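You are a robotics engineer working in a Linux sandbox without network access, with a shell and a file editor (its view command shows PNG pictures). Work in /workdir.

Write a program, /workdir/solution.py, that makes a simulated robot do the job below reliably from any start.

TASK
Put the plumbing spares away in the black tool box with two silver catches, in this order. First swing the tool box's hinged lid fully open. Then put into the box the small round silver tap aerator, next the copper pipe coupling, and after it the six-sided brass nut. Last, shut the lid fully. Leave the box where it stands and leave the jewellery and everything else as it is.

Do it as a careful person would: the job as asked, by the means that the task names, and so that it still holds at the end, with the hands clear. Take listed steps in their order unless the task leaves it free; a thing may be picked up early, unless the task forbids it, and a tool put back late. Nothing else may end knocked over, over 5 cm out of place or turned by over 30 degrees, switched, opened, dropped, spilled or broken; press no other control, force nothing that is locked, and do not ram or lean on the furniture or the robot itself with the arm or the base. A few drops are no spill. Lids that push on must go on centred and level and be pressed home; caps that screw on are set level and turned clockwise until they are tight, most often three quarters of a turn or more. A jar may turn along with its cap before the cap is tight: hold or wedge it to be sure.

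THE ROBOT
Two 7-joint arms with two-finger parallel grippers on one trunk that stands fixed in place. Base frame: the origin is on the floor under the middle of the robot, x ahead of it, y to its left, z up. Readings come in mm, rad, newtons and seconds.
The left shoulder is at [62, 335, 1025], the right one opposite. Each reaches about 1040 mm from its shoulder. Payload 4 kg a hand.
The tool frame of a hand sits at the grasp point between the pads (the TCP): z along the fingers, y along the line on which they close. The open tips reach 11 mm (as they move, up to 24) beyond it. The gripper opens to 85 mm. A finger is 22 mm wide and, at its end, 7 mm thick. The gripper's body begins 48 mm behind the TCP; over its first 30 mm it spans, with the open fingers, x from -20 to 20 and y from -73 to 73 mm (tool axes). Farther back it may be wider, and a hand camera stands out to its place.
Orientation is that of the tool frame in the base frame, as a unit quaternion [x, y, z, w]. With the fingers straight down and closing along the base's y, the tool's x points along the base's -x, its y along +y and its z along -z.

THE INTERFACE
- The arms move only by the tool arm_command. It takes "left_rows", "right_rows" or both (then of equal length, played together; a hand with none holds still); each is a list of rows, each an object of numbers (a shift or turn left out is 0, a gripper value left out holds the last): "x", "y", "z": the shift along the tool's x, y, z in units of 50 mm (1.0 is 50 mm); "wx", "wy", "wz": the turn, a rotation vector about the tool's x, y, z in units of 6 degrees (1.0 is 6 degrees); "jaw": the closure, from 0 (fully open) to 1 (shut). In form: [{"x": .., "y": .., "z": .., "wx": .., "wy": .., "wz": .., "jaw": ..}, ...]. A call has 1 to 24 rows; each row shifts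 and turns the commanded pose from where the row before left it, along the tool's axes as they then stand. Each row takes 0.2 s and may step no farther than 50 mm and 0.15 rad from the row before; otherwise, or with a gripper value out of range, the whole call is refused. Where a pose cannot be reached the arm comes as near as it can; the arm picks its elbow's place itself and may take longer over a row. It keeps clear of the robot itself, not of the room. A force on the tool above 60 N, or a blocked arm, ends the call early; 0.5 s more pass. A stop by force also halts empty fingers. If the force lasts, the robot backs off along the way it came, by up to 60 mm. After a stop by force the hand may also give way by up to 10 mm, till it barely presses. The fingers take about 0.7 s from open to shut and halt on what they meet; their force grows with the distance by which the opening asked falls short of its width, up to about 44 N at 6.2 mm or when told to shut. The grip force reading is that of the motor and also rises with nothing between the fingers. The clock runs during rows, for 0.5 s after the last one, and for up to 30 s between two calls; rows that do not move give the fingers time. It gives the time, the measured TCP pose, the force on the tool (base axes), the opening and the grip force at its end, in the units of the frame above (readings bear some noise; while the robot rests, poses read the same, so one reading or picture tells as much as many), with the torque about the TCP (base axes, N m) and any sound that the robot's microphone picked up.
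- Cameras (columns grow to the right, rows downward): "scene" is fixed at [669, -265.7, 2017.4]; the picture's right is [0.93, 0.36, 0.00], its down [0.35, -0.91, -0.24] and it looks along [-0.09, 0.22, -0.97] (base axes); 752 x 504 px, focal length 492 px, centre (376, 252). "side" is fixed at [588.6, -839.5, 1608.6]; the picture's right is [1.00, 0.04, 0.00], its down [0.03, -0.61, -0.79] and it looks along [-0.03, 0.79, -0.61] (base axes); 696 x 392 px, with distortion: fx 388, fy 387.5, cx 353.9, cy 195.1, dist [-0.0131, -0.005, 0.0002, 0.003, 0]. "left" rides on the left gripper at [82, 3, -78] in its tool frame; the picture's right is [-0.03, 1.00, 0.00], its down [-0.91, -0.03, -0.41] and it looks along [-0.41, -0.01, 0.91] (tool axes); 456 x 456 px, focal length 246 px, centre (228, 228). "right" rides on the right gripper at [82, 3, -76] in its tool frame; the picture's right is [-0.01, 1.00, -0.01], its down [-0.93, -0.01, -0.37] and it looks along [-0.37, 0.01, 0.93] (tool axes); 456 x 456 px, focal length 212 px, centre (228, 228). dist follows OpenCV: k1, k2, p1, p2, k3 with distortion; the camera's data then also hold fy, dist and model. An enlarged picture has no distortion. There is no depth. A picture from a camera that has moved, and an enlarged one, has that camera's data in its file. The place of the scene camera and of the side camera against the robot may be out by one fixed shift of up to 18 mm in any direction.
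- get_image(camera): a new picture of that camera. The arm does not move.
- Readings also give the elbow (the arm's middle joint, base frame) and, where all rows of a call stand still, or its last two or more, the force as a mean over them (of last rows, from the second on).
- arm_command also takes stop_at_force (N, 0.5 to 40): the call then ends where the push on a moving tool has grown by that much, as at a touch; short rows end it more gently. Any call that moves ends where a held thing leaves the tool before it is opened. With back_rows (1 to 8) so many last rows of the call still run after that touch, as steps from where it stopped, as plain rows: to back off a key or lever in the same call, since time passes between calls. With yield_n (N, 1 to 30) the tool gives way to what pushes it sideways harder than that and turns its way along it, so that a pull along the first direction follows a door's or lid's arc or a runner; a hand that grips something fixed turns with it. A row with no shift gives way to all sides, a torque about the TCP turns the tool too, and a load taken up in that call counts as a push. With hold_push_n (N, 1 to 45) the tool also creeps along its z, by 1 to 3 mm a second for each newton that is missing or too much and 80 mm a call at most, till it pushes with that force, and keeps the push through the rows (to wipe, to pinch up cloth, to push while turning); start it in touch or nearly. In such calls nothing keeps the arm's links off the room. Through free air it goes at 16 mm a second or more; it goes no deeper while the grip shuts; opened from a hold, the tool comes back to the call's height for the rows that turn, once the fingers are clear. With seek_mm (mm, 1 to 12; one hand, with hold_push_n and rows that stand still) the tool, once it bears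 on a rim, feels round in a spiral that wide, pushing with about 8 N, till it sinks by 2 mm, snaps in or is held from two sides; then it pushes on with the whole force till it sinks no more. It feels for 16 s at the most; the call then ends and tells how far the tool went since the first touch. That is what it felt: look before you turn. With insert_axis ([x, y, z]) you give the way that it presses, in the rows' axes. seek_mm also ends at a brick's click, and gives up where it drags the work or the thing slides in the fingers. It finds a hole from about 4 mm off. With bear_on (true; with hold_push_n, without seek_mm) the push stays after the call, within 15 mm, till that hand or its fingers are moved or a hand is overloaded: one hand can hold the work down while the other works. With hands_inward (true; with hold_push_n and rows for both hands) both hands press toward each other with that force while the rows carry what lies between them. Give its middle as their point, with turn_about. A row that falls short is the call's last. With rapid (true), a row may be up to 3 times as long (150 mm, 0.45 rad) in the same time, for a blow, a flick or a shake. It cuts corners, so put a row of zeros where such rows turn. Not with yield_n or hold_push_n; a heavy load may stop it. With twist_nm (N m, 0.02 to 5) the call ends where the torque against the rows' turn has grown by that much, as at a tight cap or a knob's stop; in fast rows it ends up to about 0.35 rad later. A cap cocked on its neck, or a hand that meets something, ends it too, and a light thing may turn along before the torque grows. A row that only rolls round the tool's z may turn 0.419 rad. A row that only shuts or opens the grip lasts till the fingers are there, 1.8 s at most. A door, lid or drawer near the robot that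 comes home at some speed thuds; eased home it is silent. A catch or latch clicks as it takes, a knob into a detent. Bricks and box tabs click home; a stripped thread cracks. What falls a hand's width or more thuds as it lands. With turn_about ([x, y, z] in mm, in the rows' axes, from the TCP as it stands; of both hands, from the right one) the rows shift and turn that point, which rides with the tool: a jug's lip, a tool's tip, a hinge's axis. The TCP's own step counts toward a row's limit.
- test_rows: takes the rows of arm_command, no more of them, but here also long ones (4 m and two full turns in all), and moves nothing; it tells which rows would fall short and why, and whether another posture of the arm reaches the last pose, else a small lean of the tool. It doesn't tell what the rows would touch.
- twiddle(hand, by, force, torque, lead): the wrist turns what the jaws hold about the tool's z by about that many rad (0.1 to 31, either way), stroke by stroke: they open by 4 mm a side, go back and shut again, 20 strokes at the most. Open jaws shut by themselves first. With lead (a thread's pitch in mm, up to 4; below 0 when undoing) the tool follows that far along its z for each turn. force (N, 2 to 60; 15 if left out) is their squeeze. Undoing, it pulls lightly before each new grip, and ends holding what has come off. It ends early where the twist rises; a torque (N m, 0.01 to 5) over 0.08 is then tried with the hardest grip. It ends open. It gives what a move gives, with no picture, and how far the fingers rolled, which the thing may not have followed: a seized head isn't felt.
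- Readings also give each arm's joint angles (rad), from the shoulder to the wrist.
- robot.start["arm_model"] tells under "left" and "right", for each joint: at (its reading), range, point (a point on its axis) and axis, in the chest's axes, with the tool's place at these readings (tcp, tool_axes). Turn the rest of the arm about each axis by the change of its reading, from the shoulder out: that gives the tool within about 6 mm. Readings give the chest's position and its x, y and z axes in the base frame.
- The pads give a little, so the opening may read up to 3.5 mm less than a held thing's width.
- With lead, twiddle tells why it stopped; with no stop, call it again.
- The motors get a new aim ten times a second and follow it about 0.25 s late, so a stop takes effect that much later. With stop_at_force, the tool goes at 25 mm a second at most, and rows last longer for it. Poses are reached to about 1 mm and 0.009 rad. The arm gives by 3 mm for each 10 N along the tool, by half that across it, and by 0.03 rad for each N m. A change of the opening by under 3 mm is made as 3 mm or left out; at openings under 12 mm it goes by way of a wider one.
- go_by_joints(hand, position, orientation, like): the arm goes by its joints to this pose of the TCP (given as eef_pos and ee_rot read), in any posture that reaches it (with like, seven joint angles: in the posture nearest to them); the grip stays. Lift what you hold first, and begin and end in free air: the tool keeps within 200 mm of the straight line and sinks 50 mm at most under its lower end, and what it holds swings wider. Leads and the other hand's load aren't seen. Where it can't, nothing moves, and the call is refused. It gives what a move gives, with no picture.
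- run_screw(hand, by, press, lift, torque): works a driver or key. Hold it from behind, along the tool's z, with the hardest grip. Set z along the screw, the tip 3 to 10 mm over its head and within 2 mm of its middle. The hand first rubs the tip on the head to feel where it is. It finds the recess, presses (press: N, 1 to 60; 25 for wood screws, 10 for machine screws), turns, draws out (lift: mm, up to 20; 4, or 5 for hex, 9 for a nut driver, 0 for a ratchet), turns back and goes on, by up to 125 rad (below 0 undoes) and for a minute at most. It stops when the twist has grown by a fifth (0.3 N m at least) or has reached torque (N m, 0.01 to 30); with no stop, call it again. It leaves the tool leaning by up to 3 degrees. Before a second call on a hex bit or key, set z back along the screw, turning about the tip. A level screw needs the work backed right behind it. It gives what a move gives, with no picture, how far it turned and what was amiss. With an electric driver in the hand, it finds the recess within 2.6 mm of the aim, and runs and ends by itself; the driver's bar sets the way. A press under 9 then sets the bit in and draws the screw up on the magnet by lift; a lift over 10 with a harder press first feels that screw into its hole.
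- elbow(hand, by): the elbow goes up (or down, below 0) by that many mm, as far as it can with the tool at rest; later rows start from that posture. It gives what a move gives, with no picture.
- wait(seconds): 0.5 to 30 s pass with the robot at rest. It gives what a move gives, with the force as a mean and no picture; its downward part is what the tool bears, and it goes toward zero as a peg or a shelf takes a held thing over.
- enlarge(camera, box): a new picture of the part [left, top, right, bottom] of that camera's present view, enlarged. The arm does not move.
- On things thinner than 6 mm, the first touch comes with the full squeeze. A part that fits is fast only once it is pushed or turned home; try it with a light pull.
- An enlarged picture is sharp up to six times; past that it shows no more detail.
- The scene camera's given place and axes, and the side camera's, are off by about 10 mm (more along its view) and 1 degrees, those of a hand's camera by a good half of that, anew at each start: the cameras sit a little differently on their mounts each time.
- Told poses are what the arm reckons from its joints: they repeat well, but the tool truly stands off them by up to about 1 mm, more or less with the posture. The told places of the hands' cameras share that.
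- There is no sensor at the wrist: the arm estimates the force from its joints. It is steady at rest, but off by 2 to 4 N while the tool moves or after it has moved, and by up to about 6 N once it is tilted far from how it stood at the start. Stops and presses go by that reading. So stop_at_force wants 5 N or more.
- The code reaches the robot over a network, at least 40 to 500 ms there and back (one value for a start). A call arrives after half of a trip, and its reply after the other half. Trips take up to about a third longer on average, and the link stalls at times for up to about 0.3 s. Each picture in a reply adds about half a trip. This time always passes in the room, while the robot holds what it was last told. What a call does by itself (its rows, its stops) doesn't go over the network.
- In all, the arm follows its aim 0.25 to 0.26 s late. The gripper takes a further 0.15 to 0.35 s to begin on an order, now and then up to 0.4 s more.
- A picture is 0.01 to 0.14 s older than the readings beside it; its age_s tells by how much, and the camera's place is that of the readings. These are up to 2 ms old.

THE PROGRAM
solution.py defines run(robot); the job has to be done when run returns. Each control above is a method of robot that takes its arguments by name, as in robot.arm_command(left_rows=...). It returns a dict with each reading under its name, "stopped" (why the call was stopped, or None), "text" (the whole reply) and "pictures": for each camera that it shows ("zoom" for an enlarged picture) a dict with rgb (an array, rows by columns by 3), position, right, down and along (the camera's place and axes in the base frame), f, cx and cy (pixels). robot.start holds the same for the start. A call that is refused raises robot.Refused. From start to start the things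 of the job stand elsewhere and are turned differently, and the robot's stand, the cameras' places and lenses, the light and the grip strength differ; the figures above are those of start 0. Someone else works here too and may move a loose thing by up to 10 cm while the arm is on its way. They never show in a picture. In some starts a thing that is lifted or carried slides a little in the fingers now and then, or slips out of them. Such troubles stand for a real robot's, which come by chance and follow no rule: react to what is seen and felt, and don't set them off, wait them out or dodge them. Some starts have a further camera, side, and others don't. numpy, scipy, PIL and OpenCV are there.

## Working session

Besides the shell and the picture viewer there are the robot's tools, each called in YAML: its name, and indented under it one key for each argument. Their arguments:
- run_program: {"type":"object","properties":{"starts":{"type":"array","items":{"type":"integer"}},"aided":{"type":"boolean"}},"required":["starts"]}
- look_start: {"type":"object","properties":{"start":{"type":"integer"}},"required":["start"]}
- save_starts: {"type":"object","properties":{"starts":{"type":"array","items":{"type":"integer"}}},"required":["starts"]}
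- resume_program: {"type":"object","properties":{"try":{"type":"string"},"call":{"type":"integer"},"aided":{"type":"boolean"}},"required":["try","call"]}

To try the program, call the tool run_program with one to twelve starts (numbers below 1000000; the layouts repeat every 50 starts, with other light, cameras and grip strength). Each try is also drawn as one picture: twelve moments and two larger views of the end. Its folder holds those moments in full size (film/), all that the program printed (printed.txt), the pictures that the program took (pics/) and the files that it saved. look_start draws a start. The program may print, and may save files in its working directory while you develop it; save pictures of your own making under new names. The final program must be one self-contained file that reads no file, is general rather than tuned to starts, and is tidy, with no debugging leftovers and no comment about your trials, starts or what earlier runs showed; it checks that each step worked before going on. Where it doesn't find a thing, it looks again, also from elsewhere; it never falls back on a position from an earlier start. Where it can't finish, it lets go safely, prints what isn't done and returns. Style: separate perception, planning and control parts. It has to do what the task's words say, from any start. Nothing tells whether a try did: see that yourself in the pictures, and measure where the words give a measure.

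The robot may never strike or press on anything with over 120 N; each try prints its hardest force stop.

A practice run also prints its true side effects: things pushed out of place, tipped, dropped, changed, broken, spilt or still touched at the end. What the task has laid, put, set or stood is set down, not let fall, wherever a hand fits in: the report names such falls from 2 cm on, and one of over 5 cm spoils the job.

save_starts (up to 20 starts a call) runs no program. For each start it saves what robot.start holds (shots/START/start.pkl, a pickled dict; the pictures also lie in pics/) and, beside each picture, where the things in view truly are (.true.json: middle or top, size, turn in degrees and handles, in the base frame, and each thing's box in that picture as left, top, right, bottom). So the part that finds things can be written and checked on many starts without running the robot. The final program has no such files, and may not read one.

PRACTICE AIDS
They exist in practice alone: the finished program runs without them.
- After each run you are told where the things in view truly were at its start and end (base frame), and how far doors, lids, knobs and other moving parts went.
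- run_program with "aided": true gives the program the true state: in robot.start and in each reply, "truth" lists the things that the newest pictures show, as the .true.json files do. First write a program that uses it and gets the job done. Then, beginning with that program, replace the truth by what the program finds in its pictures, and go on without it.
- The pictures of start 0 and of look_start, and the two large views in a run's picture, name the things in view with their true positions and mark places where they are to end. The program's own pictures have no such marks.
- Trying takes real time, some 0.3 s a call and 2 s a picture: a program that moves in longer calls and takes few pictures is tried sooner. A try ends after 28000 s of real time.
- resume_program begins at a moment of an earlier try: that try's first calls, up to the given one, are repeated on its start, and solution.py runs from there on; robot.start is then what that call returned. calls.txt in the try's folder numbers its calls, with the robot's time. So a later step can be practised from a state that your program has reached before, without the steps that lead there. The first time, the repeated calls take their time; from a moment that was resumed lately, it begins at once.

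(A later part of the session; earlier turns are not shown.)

```bash
cd /workdir && cat src/a_geometry.py src/e_route.py src/f1_lid.py
```

```text
"""Puts the tap aerator, the copper coupling and the brass nut away in the black tool box.

Perception measures the cameras, the worktop, the box, the clutter and the spares from pictures.
Planning turns that into poses and ways that the arms can follow. Control plays them and checks each step.
Lengths are in mm and forces in N; places are in the base frame.
"""

import functools
import itertools
import math
from collections import namedtuple

import cv2
import numpy as np
from scipy import ndimage, optimize, stats
from scipy.spatial.transform import Rotation

# ----------------------------------------------------------------------------
# Geometry
# ----------------------------------------------------------------------------

EYE = np.eye(3)
AHEAD, LEFT, UP = EYE
SIDES = ("left", "right")
rad = math.radians


class Trouble(Exception):
    """A step of the job could not be done."""


def unit(v):
    v = np.asarray(v, float)
    return v / math.sqrt(v @ v)


def cross(a, b):
    return np.array([a[1] * b[2] - a[2] * b[1], a[2] * b[0] - a[0] * b[2], a[0] * b[1] - a[1] * b[0]])


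def norm(v):
    return float(np.linalg.norm(v))


def angle_between(a, b, period=2 * math.pi):
    return abs((a - b + period / 2) % period - period / 2)


def turn(vector):
    """Rotation matrix of a rotation vector."""
    return cv2.Rodrigues(np.asarray(vector, float))[0]


def turn_vector(matrix):
    return cv2.Rodrigues(np.ascontiguousarray(matrix))[0].ravel()


def heading(yaw, dip=0.0):
    """Unit vector with this compass angle that points below the level by dip."""
    return np.array([math.cos(yaw) * math.cos(dip), math.sin(yaw) * math.cos(dip), -math.sin(dip)])


def axes_zx(z, x):
    """Axes with this z, and x as near as can be to the one given."""
    z = unit(z)
    x = unit(x - z * (x @ z))
    return np.column_stack([x, cross(z, x), z])


def axes_zy(z, y):
    return axes_zx(z, cross(y, z))


class Pose(namedtuple("Pose", "p R")):
    """A place in mm and a matrix whose columns are the axes."""

    def world(self, local):
        return np.asarray(local) @ self.R.T + self.p

    def local(self, world):
        return (np.asarray(world) - self.p) @ self.R

    def shifted(self, by):
        return Pose(self.p + by, self.R)

    def turned(self, vector, about):
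        T = turn(vector)
        return Pose(about + T @ (self.p - about), T @ self.R)

    def then(self, other):
        return Pose(self.world(other.p), self.R @ other.R)

    def steps_to(self, goal, count):
        """So many evenly spaced poses, of which the last is the goal."""
        shift, swing = goal.p - self.p, turn_vector(self.R.T @ goal.R)
        return [Pose(self.p + shift * i / count, self.R @ turn(swing * i / count)) for i in range(1, count)] + [goal]


def placing(local, world, R):
    """The pose with axes R that has its point `local` at `world`."""
    return Pose(world - R @ np.asarray(local, float), R)


def sample(corners, mm=40.0, angle=0.13):
    """Poses along straight legs through the corners, without the first corner."""
    poses = []
    for a, b in zip(corners, corners[1:]):
        swing = turn_vector(a.R.T @ b.R)
        poses += a.steps_to(b, math.ceil(max(norm(b.p - a.p) / mm, norm(swing) / angle) - 1e-6))
    return poses


class Block(namedtuple("Block", "name pose half")):
    """A cuboid: its middle, its axes and its half sizes."""

    def corners(self):
        return self.pose.world(np.array(list(itertools.product((-1, 1), repeat=3))) * self.half)

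    def distance(self, points):
        d = np.abs(self.pose.local(points)) - self.half
        return np.linalg.norm(np.maximum(d, 0), axis=-1) + np.minimum(d.max(axis=-1), 0)


def block(name, pose, low, high):
    low, high = np.array(low, float), np.array(high, float)
    return Block(name, Pose(pose.world((low + high) / 2), pose.R), (high - low) / 2)


# ----------------------------------------------------------------------------
# Planning: ways through free air
# ----------------------------------------------------------------------------


class Room:
    """What an arm has to keep clear of: cuboids, the balls of the other arm, and the clutter.

    The clutter is drawn too large where it is hard to see, so close work may reach into it by `give`."""

    def __init__(self, blocks, clutter=None, give=0.0, other=None):
        self.blocks, self.clutter, self.give, self.other = list(blocks), clutter, give, other
        self.R = np.array([b.pose.R for b in self.blocks])
        self.p = np.array([b.pose.p @ b.pose.R for b in self.blocks])[:, None]
        self.half = np.array([b.half for b in self.blocks])[:, None]

    def without(self, *names):
        return Room([b for b in self.blocks if b.name not in names], self.clutter, self.give, self.other)

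    def plus(self, blocks):
        return Room(self.blocks + list(blocks), self.clutter, self.give, self.other)

    def giving(self, give):
        return Room(self.blocks, self.clutter, give, self.other)

    def beside(self, other):
        return Room(self.blocks, self.clutter, self.give, other[other[:, 3] > 5])

    def gaps(self, balls):
        """How far the balls are from what is known exactly, and from the clutter."""
        d = np.abs(balls[:, :3] @ self.R - self.p) - self.half
        outside = np.maximum(d, 0)
        exact = (np.sqrt((outside * outside).sum(axis=2)) + np.minimum(d.max(axis=2), 0) - balls[:, 3]).min()
        if self.other is not None:
            mine = balls[balls[:, 3] > 5]
            apart = np.linalg.norm(mine[:, None, :3] - self.other[:, :3], axis=2) - mine[:, 3:] - self.other[:, 3]
            exact = min(exact, apart.min() - 25)
        rough = 1000.0 if self.clutter is None else (self.clutter.distance(balls[:, :3]) - balls[:, 3]).min()
        return np.array([exact, rough])

    def clearance(self, balls):
        return float((self.gaps(balls) + [0, self.give]).min())


def way_out(pose, back, up):
    """The corners of a way that draws the hand back along its fingers and then lifts it."""
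    drawn = pose.shifted(-pose.R[:, 2] * back)
    return [pose] + [drawn] * bool(back and up) + [drawn.shifted(UP * up)] * bool(up)


class Router:
    """Finds ways through free air for one arm, of the least `cost` where no plain way is open."""

    PLAIN_WAYS = 3

    def __init__(self, chain, hand, room, cost=len, margin=25.0):
        self.chain, self.hand, self.room, self.cost, self.margin = chain, hand, room, cost, margin

    def gaps(self, q):
        return self.room.gaps(self.chain.balls(q, self.hand)) + [0, self.room.give]

    def route(self, q, start, goal, accept, tries=None):
        """Poses that lead to the goal and end in a posture that `accept` takes, or None."""
        for poses in itertools.islice(self._candidates(q, start, goal), tries):
            postures = self.chain.follow(poses, q)
            sound = postures and self.chain.is_upright(postures[-1]) and self._is_free([q] + postures)
            if sound and accept(postures[-1]):
                return poses
        return None

    def _is_free(self, postures):
        """Whether the way keeps the margin, or gains room step by step from an end that has less."""
        ends = np.array([self.gaps(postures[0]), self.gaps(postures[-1])]) - [1, 8]
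        for i, (a, b) in enumerate(zip(postures, postures[1:])):
            steps = np.array([[i], [len(postures) - 2 - i]])
            wanted = np.minimum(self.margin, np.minimum(ends + 8 * steps, np.maximum(ends, 0) + 2 * steps).min(axis=0))
            if (self.gaps(b) < wanted).any() or (self.gaps((a + b) / 2) < wanted).any():
                return False
        return ends[1, 0] > -1

    def _by_joints(self, postures):
        legs = [np.linspace(a, b, 1 + math.ceil(norm(b - a) / 0.2), endpoint=False)
                for a, b in zip(postures, postures[1:])]
        return [self.chain.forward(q)[0] for q in np.vstack(legs)[1:]]

    def _candidates(self, q, start, goal):
        rise = (goal.p - start.p) @ UP
        lifts = [(0, 0), (max(rise, 0), max(-rise, 0)), (max(rise, 0) + 40, max(-rise, 0) + 40),
                 (0, 80), (80, 0), (80, 80), (0, 180), (180, 0), (180, 80), (80, 180), (180, 180),
                 (0, 300), (300, 0), (300, 300)]
        ways = [(way_out(start, back, a), way_out(goal, back, b)[::-1]) for back in (0, 90) for a, b in lifts]
        yield from (sample(head + tail) for head, tail in ways[:self.PLAIN_WAYS])
        detours, ends = [head + tail for head, tail in ways[self.PLAIN_WAYS:]], []
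        for head, tail in ways:
            raised = self.chain.follow([start] + sample(head), q)
            ends += [(head, raised[-1], posture, tail) for posture in self.chain.postures(tail[0]) if raised]
        detours += [head + self._by_joints([a, b]) + tail for head, a, b, tail in ends]
        yield from sorted(map(sample, detours), key=self.cost)
        yield from sorted(map(sample, self._by_chance(ends)), key=self.cost)

    def _by_chance(self, ends):
        """Ways through postures drawn at random in which the arm is folded up."""
        chance = np.random.default_rng(0)
        for i, (head, a, b, tail) in zip(range(80), itertools.cycle(ends)):
            vias = [p + chance.normal(size=7) * [0.2, 0, 0, 0, 0.3, 0.25, 0.1] * min(i / 20, 1.5) for p in (a, b)]
            for via in vias:
                via[1], via[3] = chance.uniform(0.15, 0.4), chance.uniform(0.7, 1.4)
            vias = [np.clip(p, self.chain.low + 0.2, self.chain.high - 0.2) for p in vias]
            yield head + self._by_joints([a, *(vias, vias[:1], vias[1:])[chance.integers(3)], b]) + tail


def exposure(scene, load, poses):
    """The risk if the load slips on this way: more the longer and higher it is, and most beyond the worktop's edge."""
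    places = [pose.world(load[:3]) for pose in poses]
    overboard = sum(scene.clutter.inland(place) < 0 and not scene.box.covers(place[:2]) for place in places)
    return sum(((place[2] - scene.worktop) / 400) ** 2 for place in places) + 2 * overboard


# ----------------------------------------------------------------------------
# Planning: work on the lid
# ----------------------------------------------------------------------------


class Stroke(namedtuple("Stroke", "steps balls margin")):
    """Close work for one hand: poses, each with the room to keep clear of there (or None)."""

    @property
    def start(self):
        return self.steps[0][0]

    def works_from(self, chain, q):
        postures = chain.follow([pose for pose, _ in self.steps], q)
        return postures is not None and all(
            room is None or room.clearance(chain.balls(posture, self.balls)) >= self.margin
            for posture, (_, room) in zip(postures, self.steps))

    def postures(self, chain):
        return [q for q in chain.postures(self.start) if self.works_from(chain, q)]

    def feasible(self, chain):
        return (all(chain.stretch(pose) < FULL_STRETCH for pose, _ in self.steps)
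                and all(room is None or room.clearance(placed(self.balls, pose)) >= self.margin
                        for pose, room in self.steps)
                and len(self.postures(chain)) > 0)


class Fingertip:
    """The shut fingers, pointing so that an edge or a corner of their tip meets the face with this normal."""

    def __init__(self, normal, pointing, skew=0.0):
        self.normal, self.square = normal, skew == 0
        self.R = axes_zx(pointing, UP) @ turn([skew, 0, 0])
        towards = np.sign(np.round(-normal @ self.R, 2))
        self.point = np.array([FINGER_HALF_WIDTH * towards[0], FINGER_THICKNESS * towards[1], tip_reach(0)])

    @classmethod
    def on_wall(cls, normal, dip, skew):
        return cls(normal, -normal * math.cos(dip) - UP * math.sin(dip), skew)

    def at(self, spot, off=0.0, up=0.0, roll=0.0):
        spot = spot + self.normal * off + UP * up
        return placing(self.point, spot, self.R).turned(self.normal * roll, spot)


BLADE_ROLL = 0.35
BLADE_OPENING = 16.0
Blade = namedtuple("Blade", "tip spot rolls")


def wedge_strokes(chain, room, spot, normal, pries):
    """Ways to set the finger tips into the seam at this spot, each with the rolls that it allows, the best first."""
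    balls = behind_the_fingers(0)
    choices = itertools.product((42, 47, 36, 52, 60, 68, 74), range(-60, 61, 10))
    for dip, skew in sorted(choices, key=lambda c: abs(c[0] - 42) + 2 * abs(c[1])):
        tip = Fingertip.on_wall(normal, rad(dip), rad(skew))
        steps = [(tip.at(spot, 30, 30), room), (tip.at(spot, 8, 14), room), (tip.at(spot, 0, -6), room),
                 (tip.at(spot, -28), None)]
        for rolls in ((1, -1), (1,), (-1,)) if pries and tip.square and dip < 55 else ((),):
            more = [step for k in rolls for step in ((tip.at(spot, -28, 0, k * BLADE_ROLL), None),
                                                     (tip.at(spot, 0, 0, k * BLADE_ROLL), room), (tip.at(spot), None))]
            stroke = Stroke(steps + more, balls, 3.0)
            if stroke.feasible(chain):
                yield stroke, Blade(tip, spot, rolls)
                break


def seam_stations(box):
    """Pairs of opposite spots on the seam as {side: (spot, outward normal, whether the lid parts there)}."""
    def by_side(a, b):
        return dict(zip(SIDES, (a, b) if a[1] @ LEFT > 0 else (b, a)))

    near = -np.sign(box.along @ AHEAD)
    ends = [by_side(*[(box.pose.world([out, e * box.END, box.SEAM]), e * box.along, True) for e in (1, -1)])
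            for out in (174, 150, 125, 100)]
    faces = [by_side((box.pose.world([box.FRONT, near * s, box.SEAM]), box.front, True),
                     (box.pose.world([box.REAR, near * s, box.SEAM]), -box.front, False)) for s in (65, 160)]
    return ends + faces if abs(box.along @ LEFT) > 0.7 else faces + ends


def lid_course(box, home, angles):
    """Pairs of (box, angle) for a swing in whose second half the box is guided to `home`."""
    return [(box.toward(home, ramp(angle, (angles[0] + angles[-1]) / 2, angles[-1])), angle) for angle in angles]


def lid_spot(box, angle, end, out):
    """A point on the lid's end wall, so far out from the hinge."""
    return box.lid(angle).world([out, end * (box.END - 3), 19])


def clamp_strokes(chain, room, course, end, out):
    """Ways for a finger tip on this end of the lid to go with it through a course of (box, angle), the best first."""
    rooms = [room.plus(box.blocks(angle)) for box, angle in course]
    spots = [lid_spot(box, angle, end, out) for box, angle in course]
    choices = itertools.product(range(12, 70, 9), range(-80, 81, 10))
    for dip, skew in sorted(choices, key=lambda c: -math.cos(rad(c[0])) * math.cos(rad(c[1]))):
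        tip = Fingertip.on_wall(end * course[0][0].along, rad(dip), rad(skew))
        steps = [(tip.at(spots[0], 30), rooms[0])]
        for spot, around in zip(spots, rooms):
            steps += [(tip.at(spot), around), (tip.at(spot, -18), None)]
        stroke = Stroke(steps + [(tip.at(spots[-1], 30), rooms[-1])], behind_the_fingers(0), 3.0)
        if stroke.feasible(chain):
            yield stroke, tip


HANDLE_OPENING = 42.0


def handle_strokes(chain, room, box, angles):
    """Ways to take the carrying handle and go with it through the angles; gives the grip in the lid's frame."""
    rooms = [room.plus(box.blocks(angle)).without("handle") for angle in angles]
    for place, lean, end in itertools.product((35, 0, -35), sorted(range(6, 71, 4), key=lambda a: abs(a - 50)), (1, -1)):
        R = axes_zx(np.array([0, -end * math.sin(rad(lean)), -math.cos(rad(lean))]), UP)
        low_edge = (-FINGER_HALF_WIDTH, 0, tip_reach(box.HANDLE_WIDTH))
        grip = placing(low_edge, np.array([box.MIDDLE, end * place, box.LID_TOP + 3.5]), R)
        away = grip.shifted(UP * 45)
        steps = [(box.lid(angles[0]).then(away), rooms[0])]
        steps += [(box.lid(angle).then(grip), around) for angle, around in zip(angles, rooms)]
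        stroke = Stroke(steps + [(box.lid(angles[-1]).then(away), rooms[-1])], behind_the_fingers(HANDLE_OPENING), 3.0)
        if stroke.feasible(chain):
            yield stroke, grip


def press_strokes(chain, room, spots):
    """Ways to press down on one of the spots with the shut fingers, the best first."""
    for dip, spot in itertools.product((85, 70, 55), sorted(spots, key=lambda p: norm(p - chain.shoulder))):
        outward = unit((spot - chain.shoulder) * [1, 1, 0])
        tip = Fingertip(UP, outward * math.cos(rad(dip)) - UP * math.sin(rad(dip)))
        steps = [(tip.at(spot, 45), room), (tip.at(spot), room), (tip.at(spot, -25), None)]
        stroke = Stroke(steps, behind_the_fingers(0), 8.0)
        if stroke.feasible(chain):
            yield stroke, (tip, spot)
```

```bash
cd /workdir && cat src/h2_lid.py src/h1_look.py; cat dev/cover.py dev/boot.py dev/mk.sh
```

```text
# ----------------------------------------------------------------------------
# Control: the lid
# ----------------------------------------------------------------------------

CLUTTER_GIVES = (0.0, 25.0, 60.0)
PRY_DEPTH, PRY_FORCE = 17.0, 27.0
CLAMP_DEPTH = 15.0
PRESS_FORCE = 42.0


def eased(first, last):
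    """Angles from first to last that begin and end slowly."""
    n = max(4, math.ceil(abs(last - first) / rad(2.4)))
    return first + (last - first) * (1 - np.cos(np.pi * np.arange(1, n + 1) / n)) / 2


class Pry:
    """Squeezes the box from two sides with the edges of the finger tips in the seam, and twists them like blades."""

    def __init__(self, rig, blades):
        self.rig, self.blades = rig, blades
        self.lift = {hand: 0.0 for hand in blades}
        self.sag = {hand: np.zeros(3) for hand in blades}

    def run(self, grope):
        """Tells whether the blades have sunk in, as they do when the catch lets go.

        They feel for the seam from `grope` above it."""
        self._go(7, grope, mm=10)
        idle = {hand: hand.force for hand in self.blades}
        self.lift = {hand: grope - self._height(hand) for hand in self.blades}
        self._go(-7, grope)
        if grope:
            self._go(-7, -grope, mm=1.3)
            self.lift = {hand: self._height(hand) for hand in self.blades}
        light = self._span()
        self._go(-PRY_DEPTH)
        push = np.mean([(hand.force - idle[hand]) @ blade.tip.normal for hand, blade in self.blades.items()])
        depth = float(np.clip(PRY_DEPTH * PRY_FORCE / max(push, 1.0), PRY_DEPTH, 28))
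        for hand, blade in self.blades.items():
            self.lift[hand] += float(np.clip(0.5 * ((hand.force - idle[hand]) @ UP + 1), -2, 3))
            self.sag[hand] = turn_vector(blade.tip.R @ hand.pose.R.T) * depth / PRY_DEPTH * UP
        self._go(-depth)
        sunk = max(self._span() - 3.5, light - 7)
        for twist in range(4):
            if self._span() > sunk:
                self._go(-depth, twist=twist)
                self._go(-depth)
        freed = self._span() <= sunk
        self.rig.withdraw({hand: blade.tip.at(blade.spot, 25, 8) for hand, blade in self.blades.items()})
        return freed

    def _touch(self, hand):
        return hand.pose.world(self.blades[hand].tip.point)

    def _height(self, hand):
        return (self._touch(hand) - self.blades[hand].spot) @ UP

    def _span(self):
        return sum(self._touch(hand) @ blade.tip.normal for hand, blade in self.blades.items())

    def _go(self, off, up=0.0, twist=None, mm=3.0):
        goals = {}
        for hand, (tip, spot, rolls) in self.blades.items():
            roll = BLADE_ROLL * rolls[twist % len(rolls)] if rolls and twist is not None else 0.0
            goal = tip.at(spot, off, up + self.lift[hand], roll)
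            goals[hand] = goal.turned(self.sag[hand], goal.world(tip.point))
        if not self.rig.move_together(goals, mm=mm, angle=0.05, settle=3):
            self.rig.move_together(goals, mm=mm, angle=0.05, settle=3)


class LidWork:
    """Opens and shuts the lid."""

    def __init__(self, rig, mover, looker, scene):
        self.rig, self.mover, self.looker, self.scene = rig, mover, looker, scene
        self.hands = list(rig.hands.values())

    def open(self):
        for grope in (0, 8, 8, 11):
            if self.scene.lid == 0:
                self._unlatch(grope)
            if self.scene.lid > 0:
                self._swing(ToolBox.OPEN)
            self.looker.check_box()
            if self.scene.lid > ToolBox.OPEN - rad(5):
                return
        raise Trouble("the lid does not come fully open")

    def shut(self):
        self.looker.check_box()
        self.rig.clicked = False
        for _ in range(3):
            if self.scene.lid > ToolBox.AJAR:
                self._swing(0.0)
                self.looker.check_box()
            if self.scene.lid <= ToolBox.AJAR and self._press_home():
                return
        raise Trouble("the lid's catch does not take")

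    def _rooms(self):
        return [self.scene.surroundings().giving(give) for give in CLUTTER_GIVES]

    def _take_places(self, choices, opening):
        """Brings each hand to the start of one of its strokes and returns what came with them, or None."""
        choices = {hand: list(itertools.islice(strokes, 4)) for hand, strokes in choices.items()}
        if not all(choices.values()):
            return None
        for hand in set(self.hands) - set(choices):
            self.mover.rest(hand)
        self.rig.set_opening(opening, *choices)
        chosen = {hand: self.mover.begin(hand, strokes) for hand, strokes in choices.items()}
        chosen = {hand: chosen[hand] or self.mover.begin(hand, strokes) for hand, strokes in choices.items()}
        return chosen if all(chosen.values()) else None

    def _unlatch(self, grope):
        box = self.scene.box
        for room, station in itertools.product(self._rooms(), seam_stations(box)):
            room = room.plus(box.blocks(0))
            choices = {h: list(itertools.islice(wedge_strokes(h.chain, room, *station[h.side]), 4)) for h in self.hands}
            can_twist = any(blade.rolls for strokes in choices.values() for _, blade in strokes[:1])
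            blades = can_twist and self._take_places(choices, 0)
            if blades:
                self.rig.set_opening(BLADE_OPENING, *[hand for hand, blade in blades.items() if blade.rolls])
                if Pry(self.rig, blades).run(grope):
                    self.scene.lid = box.AJAR
                return
        raise Trouble("the hands cannot get at the lid's seam")

    def _swing(self, finish):
        angles = np.linspace(self.scene.lid, finish, 8)
        swings = (self._swing_between_hands, self._swing_by_handle)
        if not any(swing(room, angles) for room in self._rooms() for swing in swings):
            raise Trouble("the hands cannot follow the lid")
        self.scene.lid = finish

    def _swing_between_hands(self, room, angles):
        """Swings the lid clamped by its ends. While shutting, this takes back what the box has slid from its place."""
        box, opening = self.scene.box, angles[-1] > angles[0]
        ends = {hand: np.sign(box.along @ LEFT) * (1 if hand.side == "left" else -1) for hand in self.hands}
        for home, out in itertools.product([box] if opening else [self.scene.home, box], (165, 140, 115, 186)):
            course = lid_course(box, home, angles)
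            tips = self._take_places({h: clamp_strokes(h.chain, room, course, ends[h], out) for h in self.hands}, 0)
            if tips:
                break
        else:
            return False

        def poses(stand, angle, off):
            return {hand: tip.at(lid_spot(stand, angle, ends[hand], out), off) for hand, tip in tips.items()}

        first = angles[0] + rad(2.5) * opening
        last = angles[-1] + (rad(1.5) if opening else -rad(1.0))
        self.rig.move_together(poses(box, angles[0] - rad(1.5) * opening, 6))
        self.rig.move_together(poses(box, first, -CLAMP_DEPTH), mm=3, settle=2)
        arc = [poses(*step, -CLAMP_DEPTH) for step in lid_course(box, home, eased(first, last))]
        self.rig.play({hand: [step[hand] for step in arc] for hand in tips}, settle=2)
        self.rig.withdraw({hand: tip.at(hand.pose.world(tip.point), 30) for hand, tip in tips.items()})
        return True

    def _swing_by_handle(self, room, angles):
        box = self.scene.box
        for hand in sorted(self.hands, key=lambda h: h.chain.shoulder @ box.front):
            chosen = self._take_places({hand: handle_strokes(hand.chain, room, box, angles)}, HANDLE_OPENING)
            if chosen:
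                break
        else:
            return False
        grip = chosen[hand]
        last = angles[-1] - rad(3.0) * (angles[-1] < angles[0])
        self.rig.move(hand, box.lid(angles[0]).then(grip), mm=8, settle=1)
        self.rig.set_opening(0, hand)
        if abs(hand.opening - box.HANDLE_WIDTH) < 6:
            self.rig.play({hand: [box.lid(angle).then(grip) for angle in eased(angles[0], last)]}, settle=2)
        self.rig.set_opening(HANDLE_OPENING, hand)
        self.rig.withdraw({hand: hand.aim.shifted(hand.aim.R @ grip.R.T @ UP * 45)})
        return True

    def _press_home(self):
        """Presses on the lid, harder till its catch has been heard to take; tells whether it has."""
        box = self.scene.box
        front = box.pose.world([box.FRONT, 0, 0])
        spots = [box.pose.world([out, along, box.LID_TOP]) for out in (175, 150) for along in range(-120, 121, 60)]
        hands = sorted(self.hands, key=lambda h: norm(h.chain.shoulder - front))
        for room, hand in itertools.product(self._rooms(), hands):
            chosen = self._take_places({hand: press_strokes(hand.chain, room.plus(box.blocks(box.AJAR)), spots)}, 0)
            if chosen:
                break
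        else:
            raise Trouble("no hand can press on the lid")
        tip, spot = chosen[hand]
        self.rig.move(hand, tip.at(spot, 14), mm=10, settle=3)
        idle = hand.force
        for depth in range(2, 33, 5):
            self.rig.move(hand, tip.at(spot, -depth), mm=3, settle=3)
            if (hand.force - idle) @ UP > (12 if self.rig.clicked else PRESS_FORCE):
                break
        self.rig.withdraw({hand: tip.at(spot, 45)})
        return self.rig.clicked


# ----------------------------------------------------------------------------
# Control: travel
# ----------------------------------------------------------------------------


class Mover:
    """Takes the arms through free air."""

    def __init__(self, rig, scene):
        self.rig, self.scene = rig, scene

    def travel(self, hand, goal, accept=lambda q: True):
        """Goes to the goal; tells whether the arm got there in a posture that `accept` takes."""
        for _ in range(3):
            if abs(hand.q[2]) > 0.7 and hand.q[1] > LEAST_LEAN:
                self.rig.raise_elbow(hand)
            hand.aim = hand.pose
            cost = len if hand.load is None else functools.partial(exposure, self.scene, hand.load)
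            router = Router(hand.chain, hand.balls(), self.scene.room().beside(self.rig.other(hand).body()), cost)
            path = router.route(hand.q, hand.aim, goal, lambda q: accept(q) or accept(hand.chain.raised(q)))
            if path is None:
                return False
            hand.visited.append(hand.pose)
            if self._follow(hand, path, router):
                if not accept(hand.q):
                    self.rig.raise_elbow(hand)
                return accept(hand.q)
        return False

    def begin(self, hand, choices, tries=6):
        """Goes to the start of the first stroke that can be reached and returns what came with it."""
        for stroke, detail in itertools.islice(choices, tries):
            if self.travel(hand, stroke.start, functools.partial(stroke.works_from, hand.chain)):
                return detail
        return None

    def rest(self, *hands):
        """Takes these arms, or both, out of the way, if need be by way of the places that they came from."""
        for retrace, hand in itertools.product((0, 4), hands or self.rig.hands.values()):
            goal = rest_pose(hand.side)
            if norm(hand.aim.p - goal.p) > 20 and not self.travel(hand, goal):
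                for place in hand.visited[::-1][:retrace]:
                    if self.travel(hand, place) and self.travel(hand, goal):
                        break

    def _follow(self, hand, path, router):
        """Plays the path, slowly and ready to stop at a touch where it runs close to the clutter."""
        gaps = np.array([router.gaps(q)[1] for q in [hand.q, *hand.chain.follow(path, hand.q)]])
        tight = np.minimum(gaps[:-1], gaps[1:]) < 5
        for is_tight, leg in itertools.groupby(zip(path, tight), key=lambda step: step[1]):
            guard = {"stop_at_force": 12} if is_tight else {}
            if not self.rig.play({hand: [pose for pose, _ in leg]}, settle=2, **guard):
                return False
        return True


# ----------------------------------------------------------------------------
# Control: looking
# ----------------------------------------------------------------------------


class Looker:
    """Takes the cameras to where they see, and keeps the scene up to date."""

    def __init__(self, rig, mover, scene):
        self.rig, self.mover, self.scene = rig, mover, scene
        self.blind_spot = None

    def snap(self, camera, window=None):
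        robot = np.vstack([hand.body() for hand in self.rig.hands.values()])
        return View(self.scene.cameras[camera], self.rig.picture(camera, window), robot)

    def survey(self):
        """Finds the worktop, the box, the clutter and the spares."""
        views = self._sweep()
        if not self.scene.establish(views):
            views += self._sweep(shift=(-40, 40, 30))
            if not self.scene.establish(views):
                raise Trouble("the tool box is not in sight")
        self.scene.establish(views, self._feel_worktop())
        for spare in SPARES:
            if not self._pick_out(spare, views):
                self.search(spare)

    def search(self, spare, near=None, hand=None):
        """Looks from one place after another till the spare is found, first near where this hand has missed it."""
        self.scene.spares.pop(spare, None)
        for views in self._lookouts(near, hand):
            self.scene.take_in(views)
            if self._pick_out(spare, views):
                return True
        return False

    def confirm(self, spare, hand, xy):
        """Tells whether the spare is near this place, as the hand's camera or a search just before shows it."""
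        candidates = self.scene.candidates(spare, [self.snap(hand.side)], xy)
        seen = [s for s in candidates if s.score > 0.55 or norm(s.xy - xy) < 10]
        searched, self.blind_spot = self.blind_spot, None
        if seen:
            self.scene.note(spare, seen[0])
        elif searched is None or norm(searched - xy) > 6:
            self.blind_spot = xy
            self.search(spare, xy, hand)
            return False
        return True

    def look_at(self, xy, reach, height=0.0):
        """Two views from different sides of what lies around a place, at this height over the worktop."""
        target, views = np.array([*xy, self.scene.worktop + height]), []

        def distance(hand):
            return norm(hand.chain.shoulder - target) + norm(hand.pose.p - target) / 4

        for _ in range(2):
            for hand in sorted(self.rig.hands.values(), key=distance):
                strokes = look_strokes(hand.chain, self.scene.room(), target, reach, [view.pose.p for view in views])
                poses = list(itertools.islice(strokes, 4))
                if poses:
                    self.mover.rest(self.rig.other(hand))
                    if self.mover.begin(hand, poses):
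                        self.rig.set_opening(FULL_OPENING, hand)
                        views.append(self.snap(hand.side))
                        break
        return views

    def check_box(self):
        """Sees anew where the box stands and how far its lid is open."""
        box = self.scene.box
        views = self._from_above([box.centre], 380) + self.look_at(box.centre, 200, box.HINGE_HEIGHT + box.HANDLE_TOP)
        if not self.scene.update_box(views) and not self.scene.update_box(self._sweep()):
            raise Trouble("the tool box is not in sight")

    def _feel_worktop(self):
        """The worktop's height as a light touch on a bare spot gives it, or None."""
        for hand in self.rig.hands.values():
            self.rig.set_opening(0, hand)
            chosen = self.mover.begin(hand, press_strokes(hand.chain, self.scene.room(), spots_on_worktop(self.scene)))
            if chosen:
                tip, spot = chosen
                self.rig.move(hand, tip.at(spot, 18), mm=10, settle=2)
                height = hand.pose.world(tip.point)[2] + PAD_GIVE if self.rig.feel(hand, tip.at(spot, -22)) else None
                self.rig.withdraw({hand: tip.at(spot, 60)}, mm=20)
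                return height
        return None

    def _sweep(self, shift=(0, 0, 0)):
        self.mover.rest()
        self.rig.set_opening(FULL_OPENING, *self.rig.hands.values())
        views = [self.snap("scene")]
        for hand in self.rig.hands.values():
            views += [self.snap(hand.side) for pose in survey_poses(hand.side, shift) if self.mover.travel(hand, pose)]
            self.mover.rest(hand)
        return views

    def _from_above(self, places, reach):
        """Enlarged views of these places from the camera over the scene."""
        self.mover.rest()
        whole = self.snap("scene")
        patches = [Grid(xy - reach, xy + reach + 1, reach).at(self.scene.worktop) for xy in places]
        windows = [whole.window(patch.reshape(-1, 3)) for patch in patches]
        return [self.snap("scene", window) for window in windows if window]

    def _lookouts(self, near, hand):
        box = self.scene.box
        if hand:
            yield [self.snap(hand.side)] + self.look_at(near, 130)
        yield self._from_above([np.array([720, y]) for y in (-380, 0, 380)], 280)
        for x, y in ((200, 120), (200, -120), (0, -290), (-200, -120), (-200, 120), (0, 290)):
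            xy = box.pose.world([box.MIDDLE + x, y, 0])[:2]
            if self.scene.clutter.inland(xy) > -60:
                yield self.look_at(xy, 90)
        if self.scene.lid > box.AJAR:
            yield self.look_at(box.centre, 150)
        yield self._sweep()

    def _pick_out(self, spare, views):
        """Notes where the views show the spare, after a closer look if they leave a doubt; tells whether they do."""
        candidates = self.scene.candidates(spare, views)
        if stands_out(candidates):
            self.scene.note(spare, candidates[0])
            return True
        for candidate in candidates[:3]:
            closer = self.look_at(candidate.xy, 50)
            self.scene.take_in(closer)
            proven = self.scene.candidates(spare, closer, candidate.xy)
            if stands_out(proven):
                self.scene.note(spare, proven[0])
                return True
        return False


from P import *
sc,H,T=truth_scene(32); sc.spares={}
class M:
    def rest(s,*a): pass
    def begin(s,h,c): return c[0][1]
class Done(Exception): pass
class RG:
    hands=H
    def set_opening(s,*a): pass
    def move(s,*a,**k): raise Done('h')
    def move_together(s,*a,**k): raise Done('B')
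def one(a):
    x,y,yaw=a; sc.box=sc.home=ToolBox(x,y,rad(yaw),sc.worktop); sc.lid=ToolBox.AJAR
    L=LidWork(RG(),M(),None,sc); out=''
    for f in (lambda:L._unlatch(0),lambda:L._swing(ToolBox.OPEN)):
        try: f()
        except Done as e: out+=str(e)
        except Trouble: out+='-'
    return {'B':' ','-':'!'}[out[0]]+out[1]
if __name__=='__main__':
    from multiprocessing import Pool
    cv2.setNumThreads(1)
    XS=(590,650,710,770); YS=(-30,90,210,330)
    print('yaw  ',' | '.join('x=%d   '%x for x in XS))
    with Pool(2) as p:
        for yaw in ([int(a) for a in sys.argv[1:]] or range(0,360,15)):
            r=p.map(one,[(x,y,yaw) for x in XS for y in YS])
            print('%3d  '%yaw,' | '.join(''.join(r[i*4:i*4+4]) for i in range(4)),flush=True)
from cover import *
K=[(0, 24, 574, 330), (2, 9, 610, 333), (2, 11, 597, 144), (2, 22, 602, 304), (3, 14, 626, 209), (7, 3, 692, 237), (15, 19, 565, 340), (16, 26, 602, 154), (16, 28, 604, 321), (32, 15, 714, 102), (86, 20, 748, 189), (90, 10, 682, 194), (91, 7, 621, 360), (91, 39, 679, 11), (150, 32, 687, 192), (154, 23, 624, 173), (166, 37, 630, 185), (169, 12, 655, 146), (169, 18, 637, 75), (173, 8, 743, 96), (175, 13, 649, 264), (177, 2, 728, 195), (177, 17, 712, 130), (177, 29, 711, 134), (177, 30, 662, 259), (178, 21, 676, 124), (179, 33, 579, 332), (180, 5, 599, 212), (189, 25, 636, 219), (190, 34, 686, 311), (193, 16, 758, 153), (259, 38, 620, -41), (262, 35, 672, 240), (273, 31, 623, 170), (274, 4, 695, 173), (274, 6, 703, 101), (279, 0, 782, 196), (282, 27, 692, 248), (283, 36, 647, 305), (358, 1, 725, -33)]
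K=np.array(K,float); g=np.random.default_rng(1); dev=(K[:,0]+45)%90-45
S=[(*(K[g.integers(40),2:]+g.normal(size=2)*[15,25]).round(),round(90*np.round(K[g.integers(40),0]/90)+g.choice([-1,1])*g.choice(dev)+g.normal()*3)) for _ in range(500)]
from multiprocessing import Pool
cv2.setNumThreads(1)
with Pool(2) as p: r=p.map(one,S)
print([(int(s[0]),int(s[1]),s[2],x) for s,x in zip(S,r) if '!' in x or '-' in x])
#!/bin/bash
cd /workdir; cat src/*.py dev/xbase.py dev/$1.py > solution.py
```

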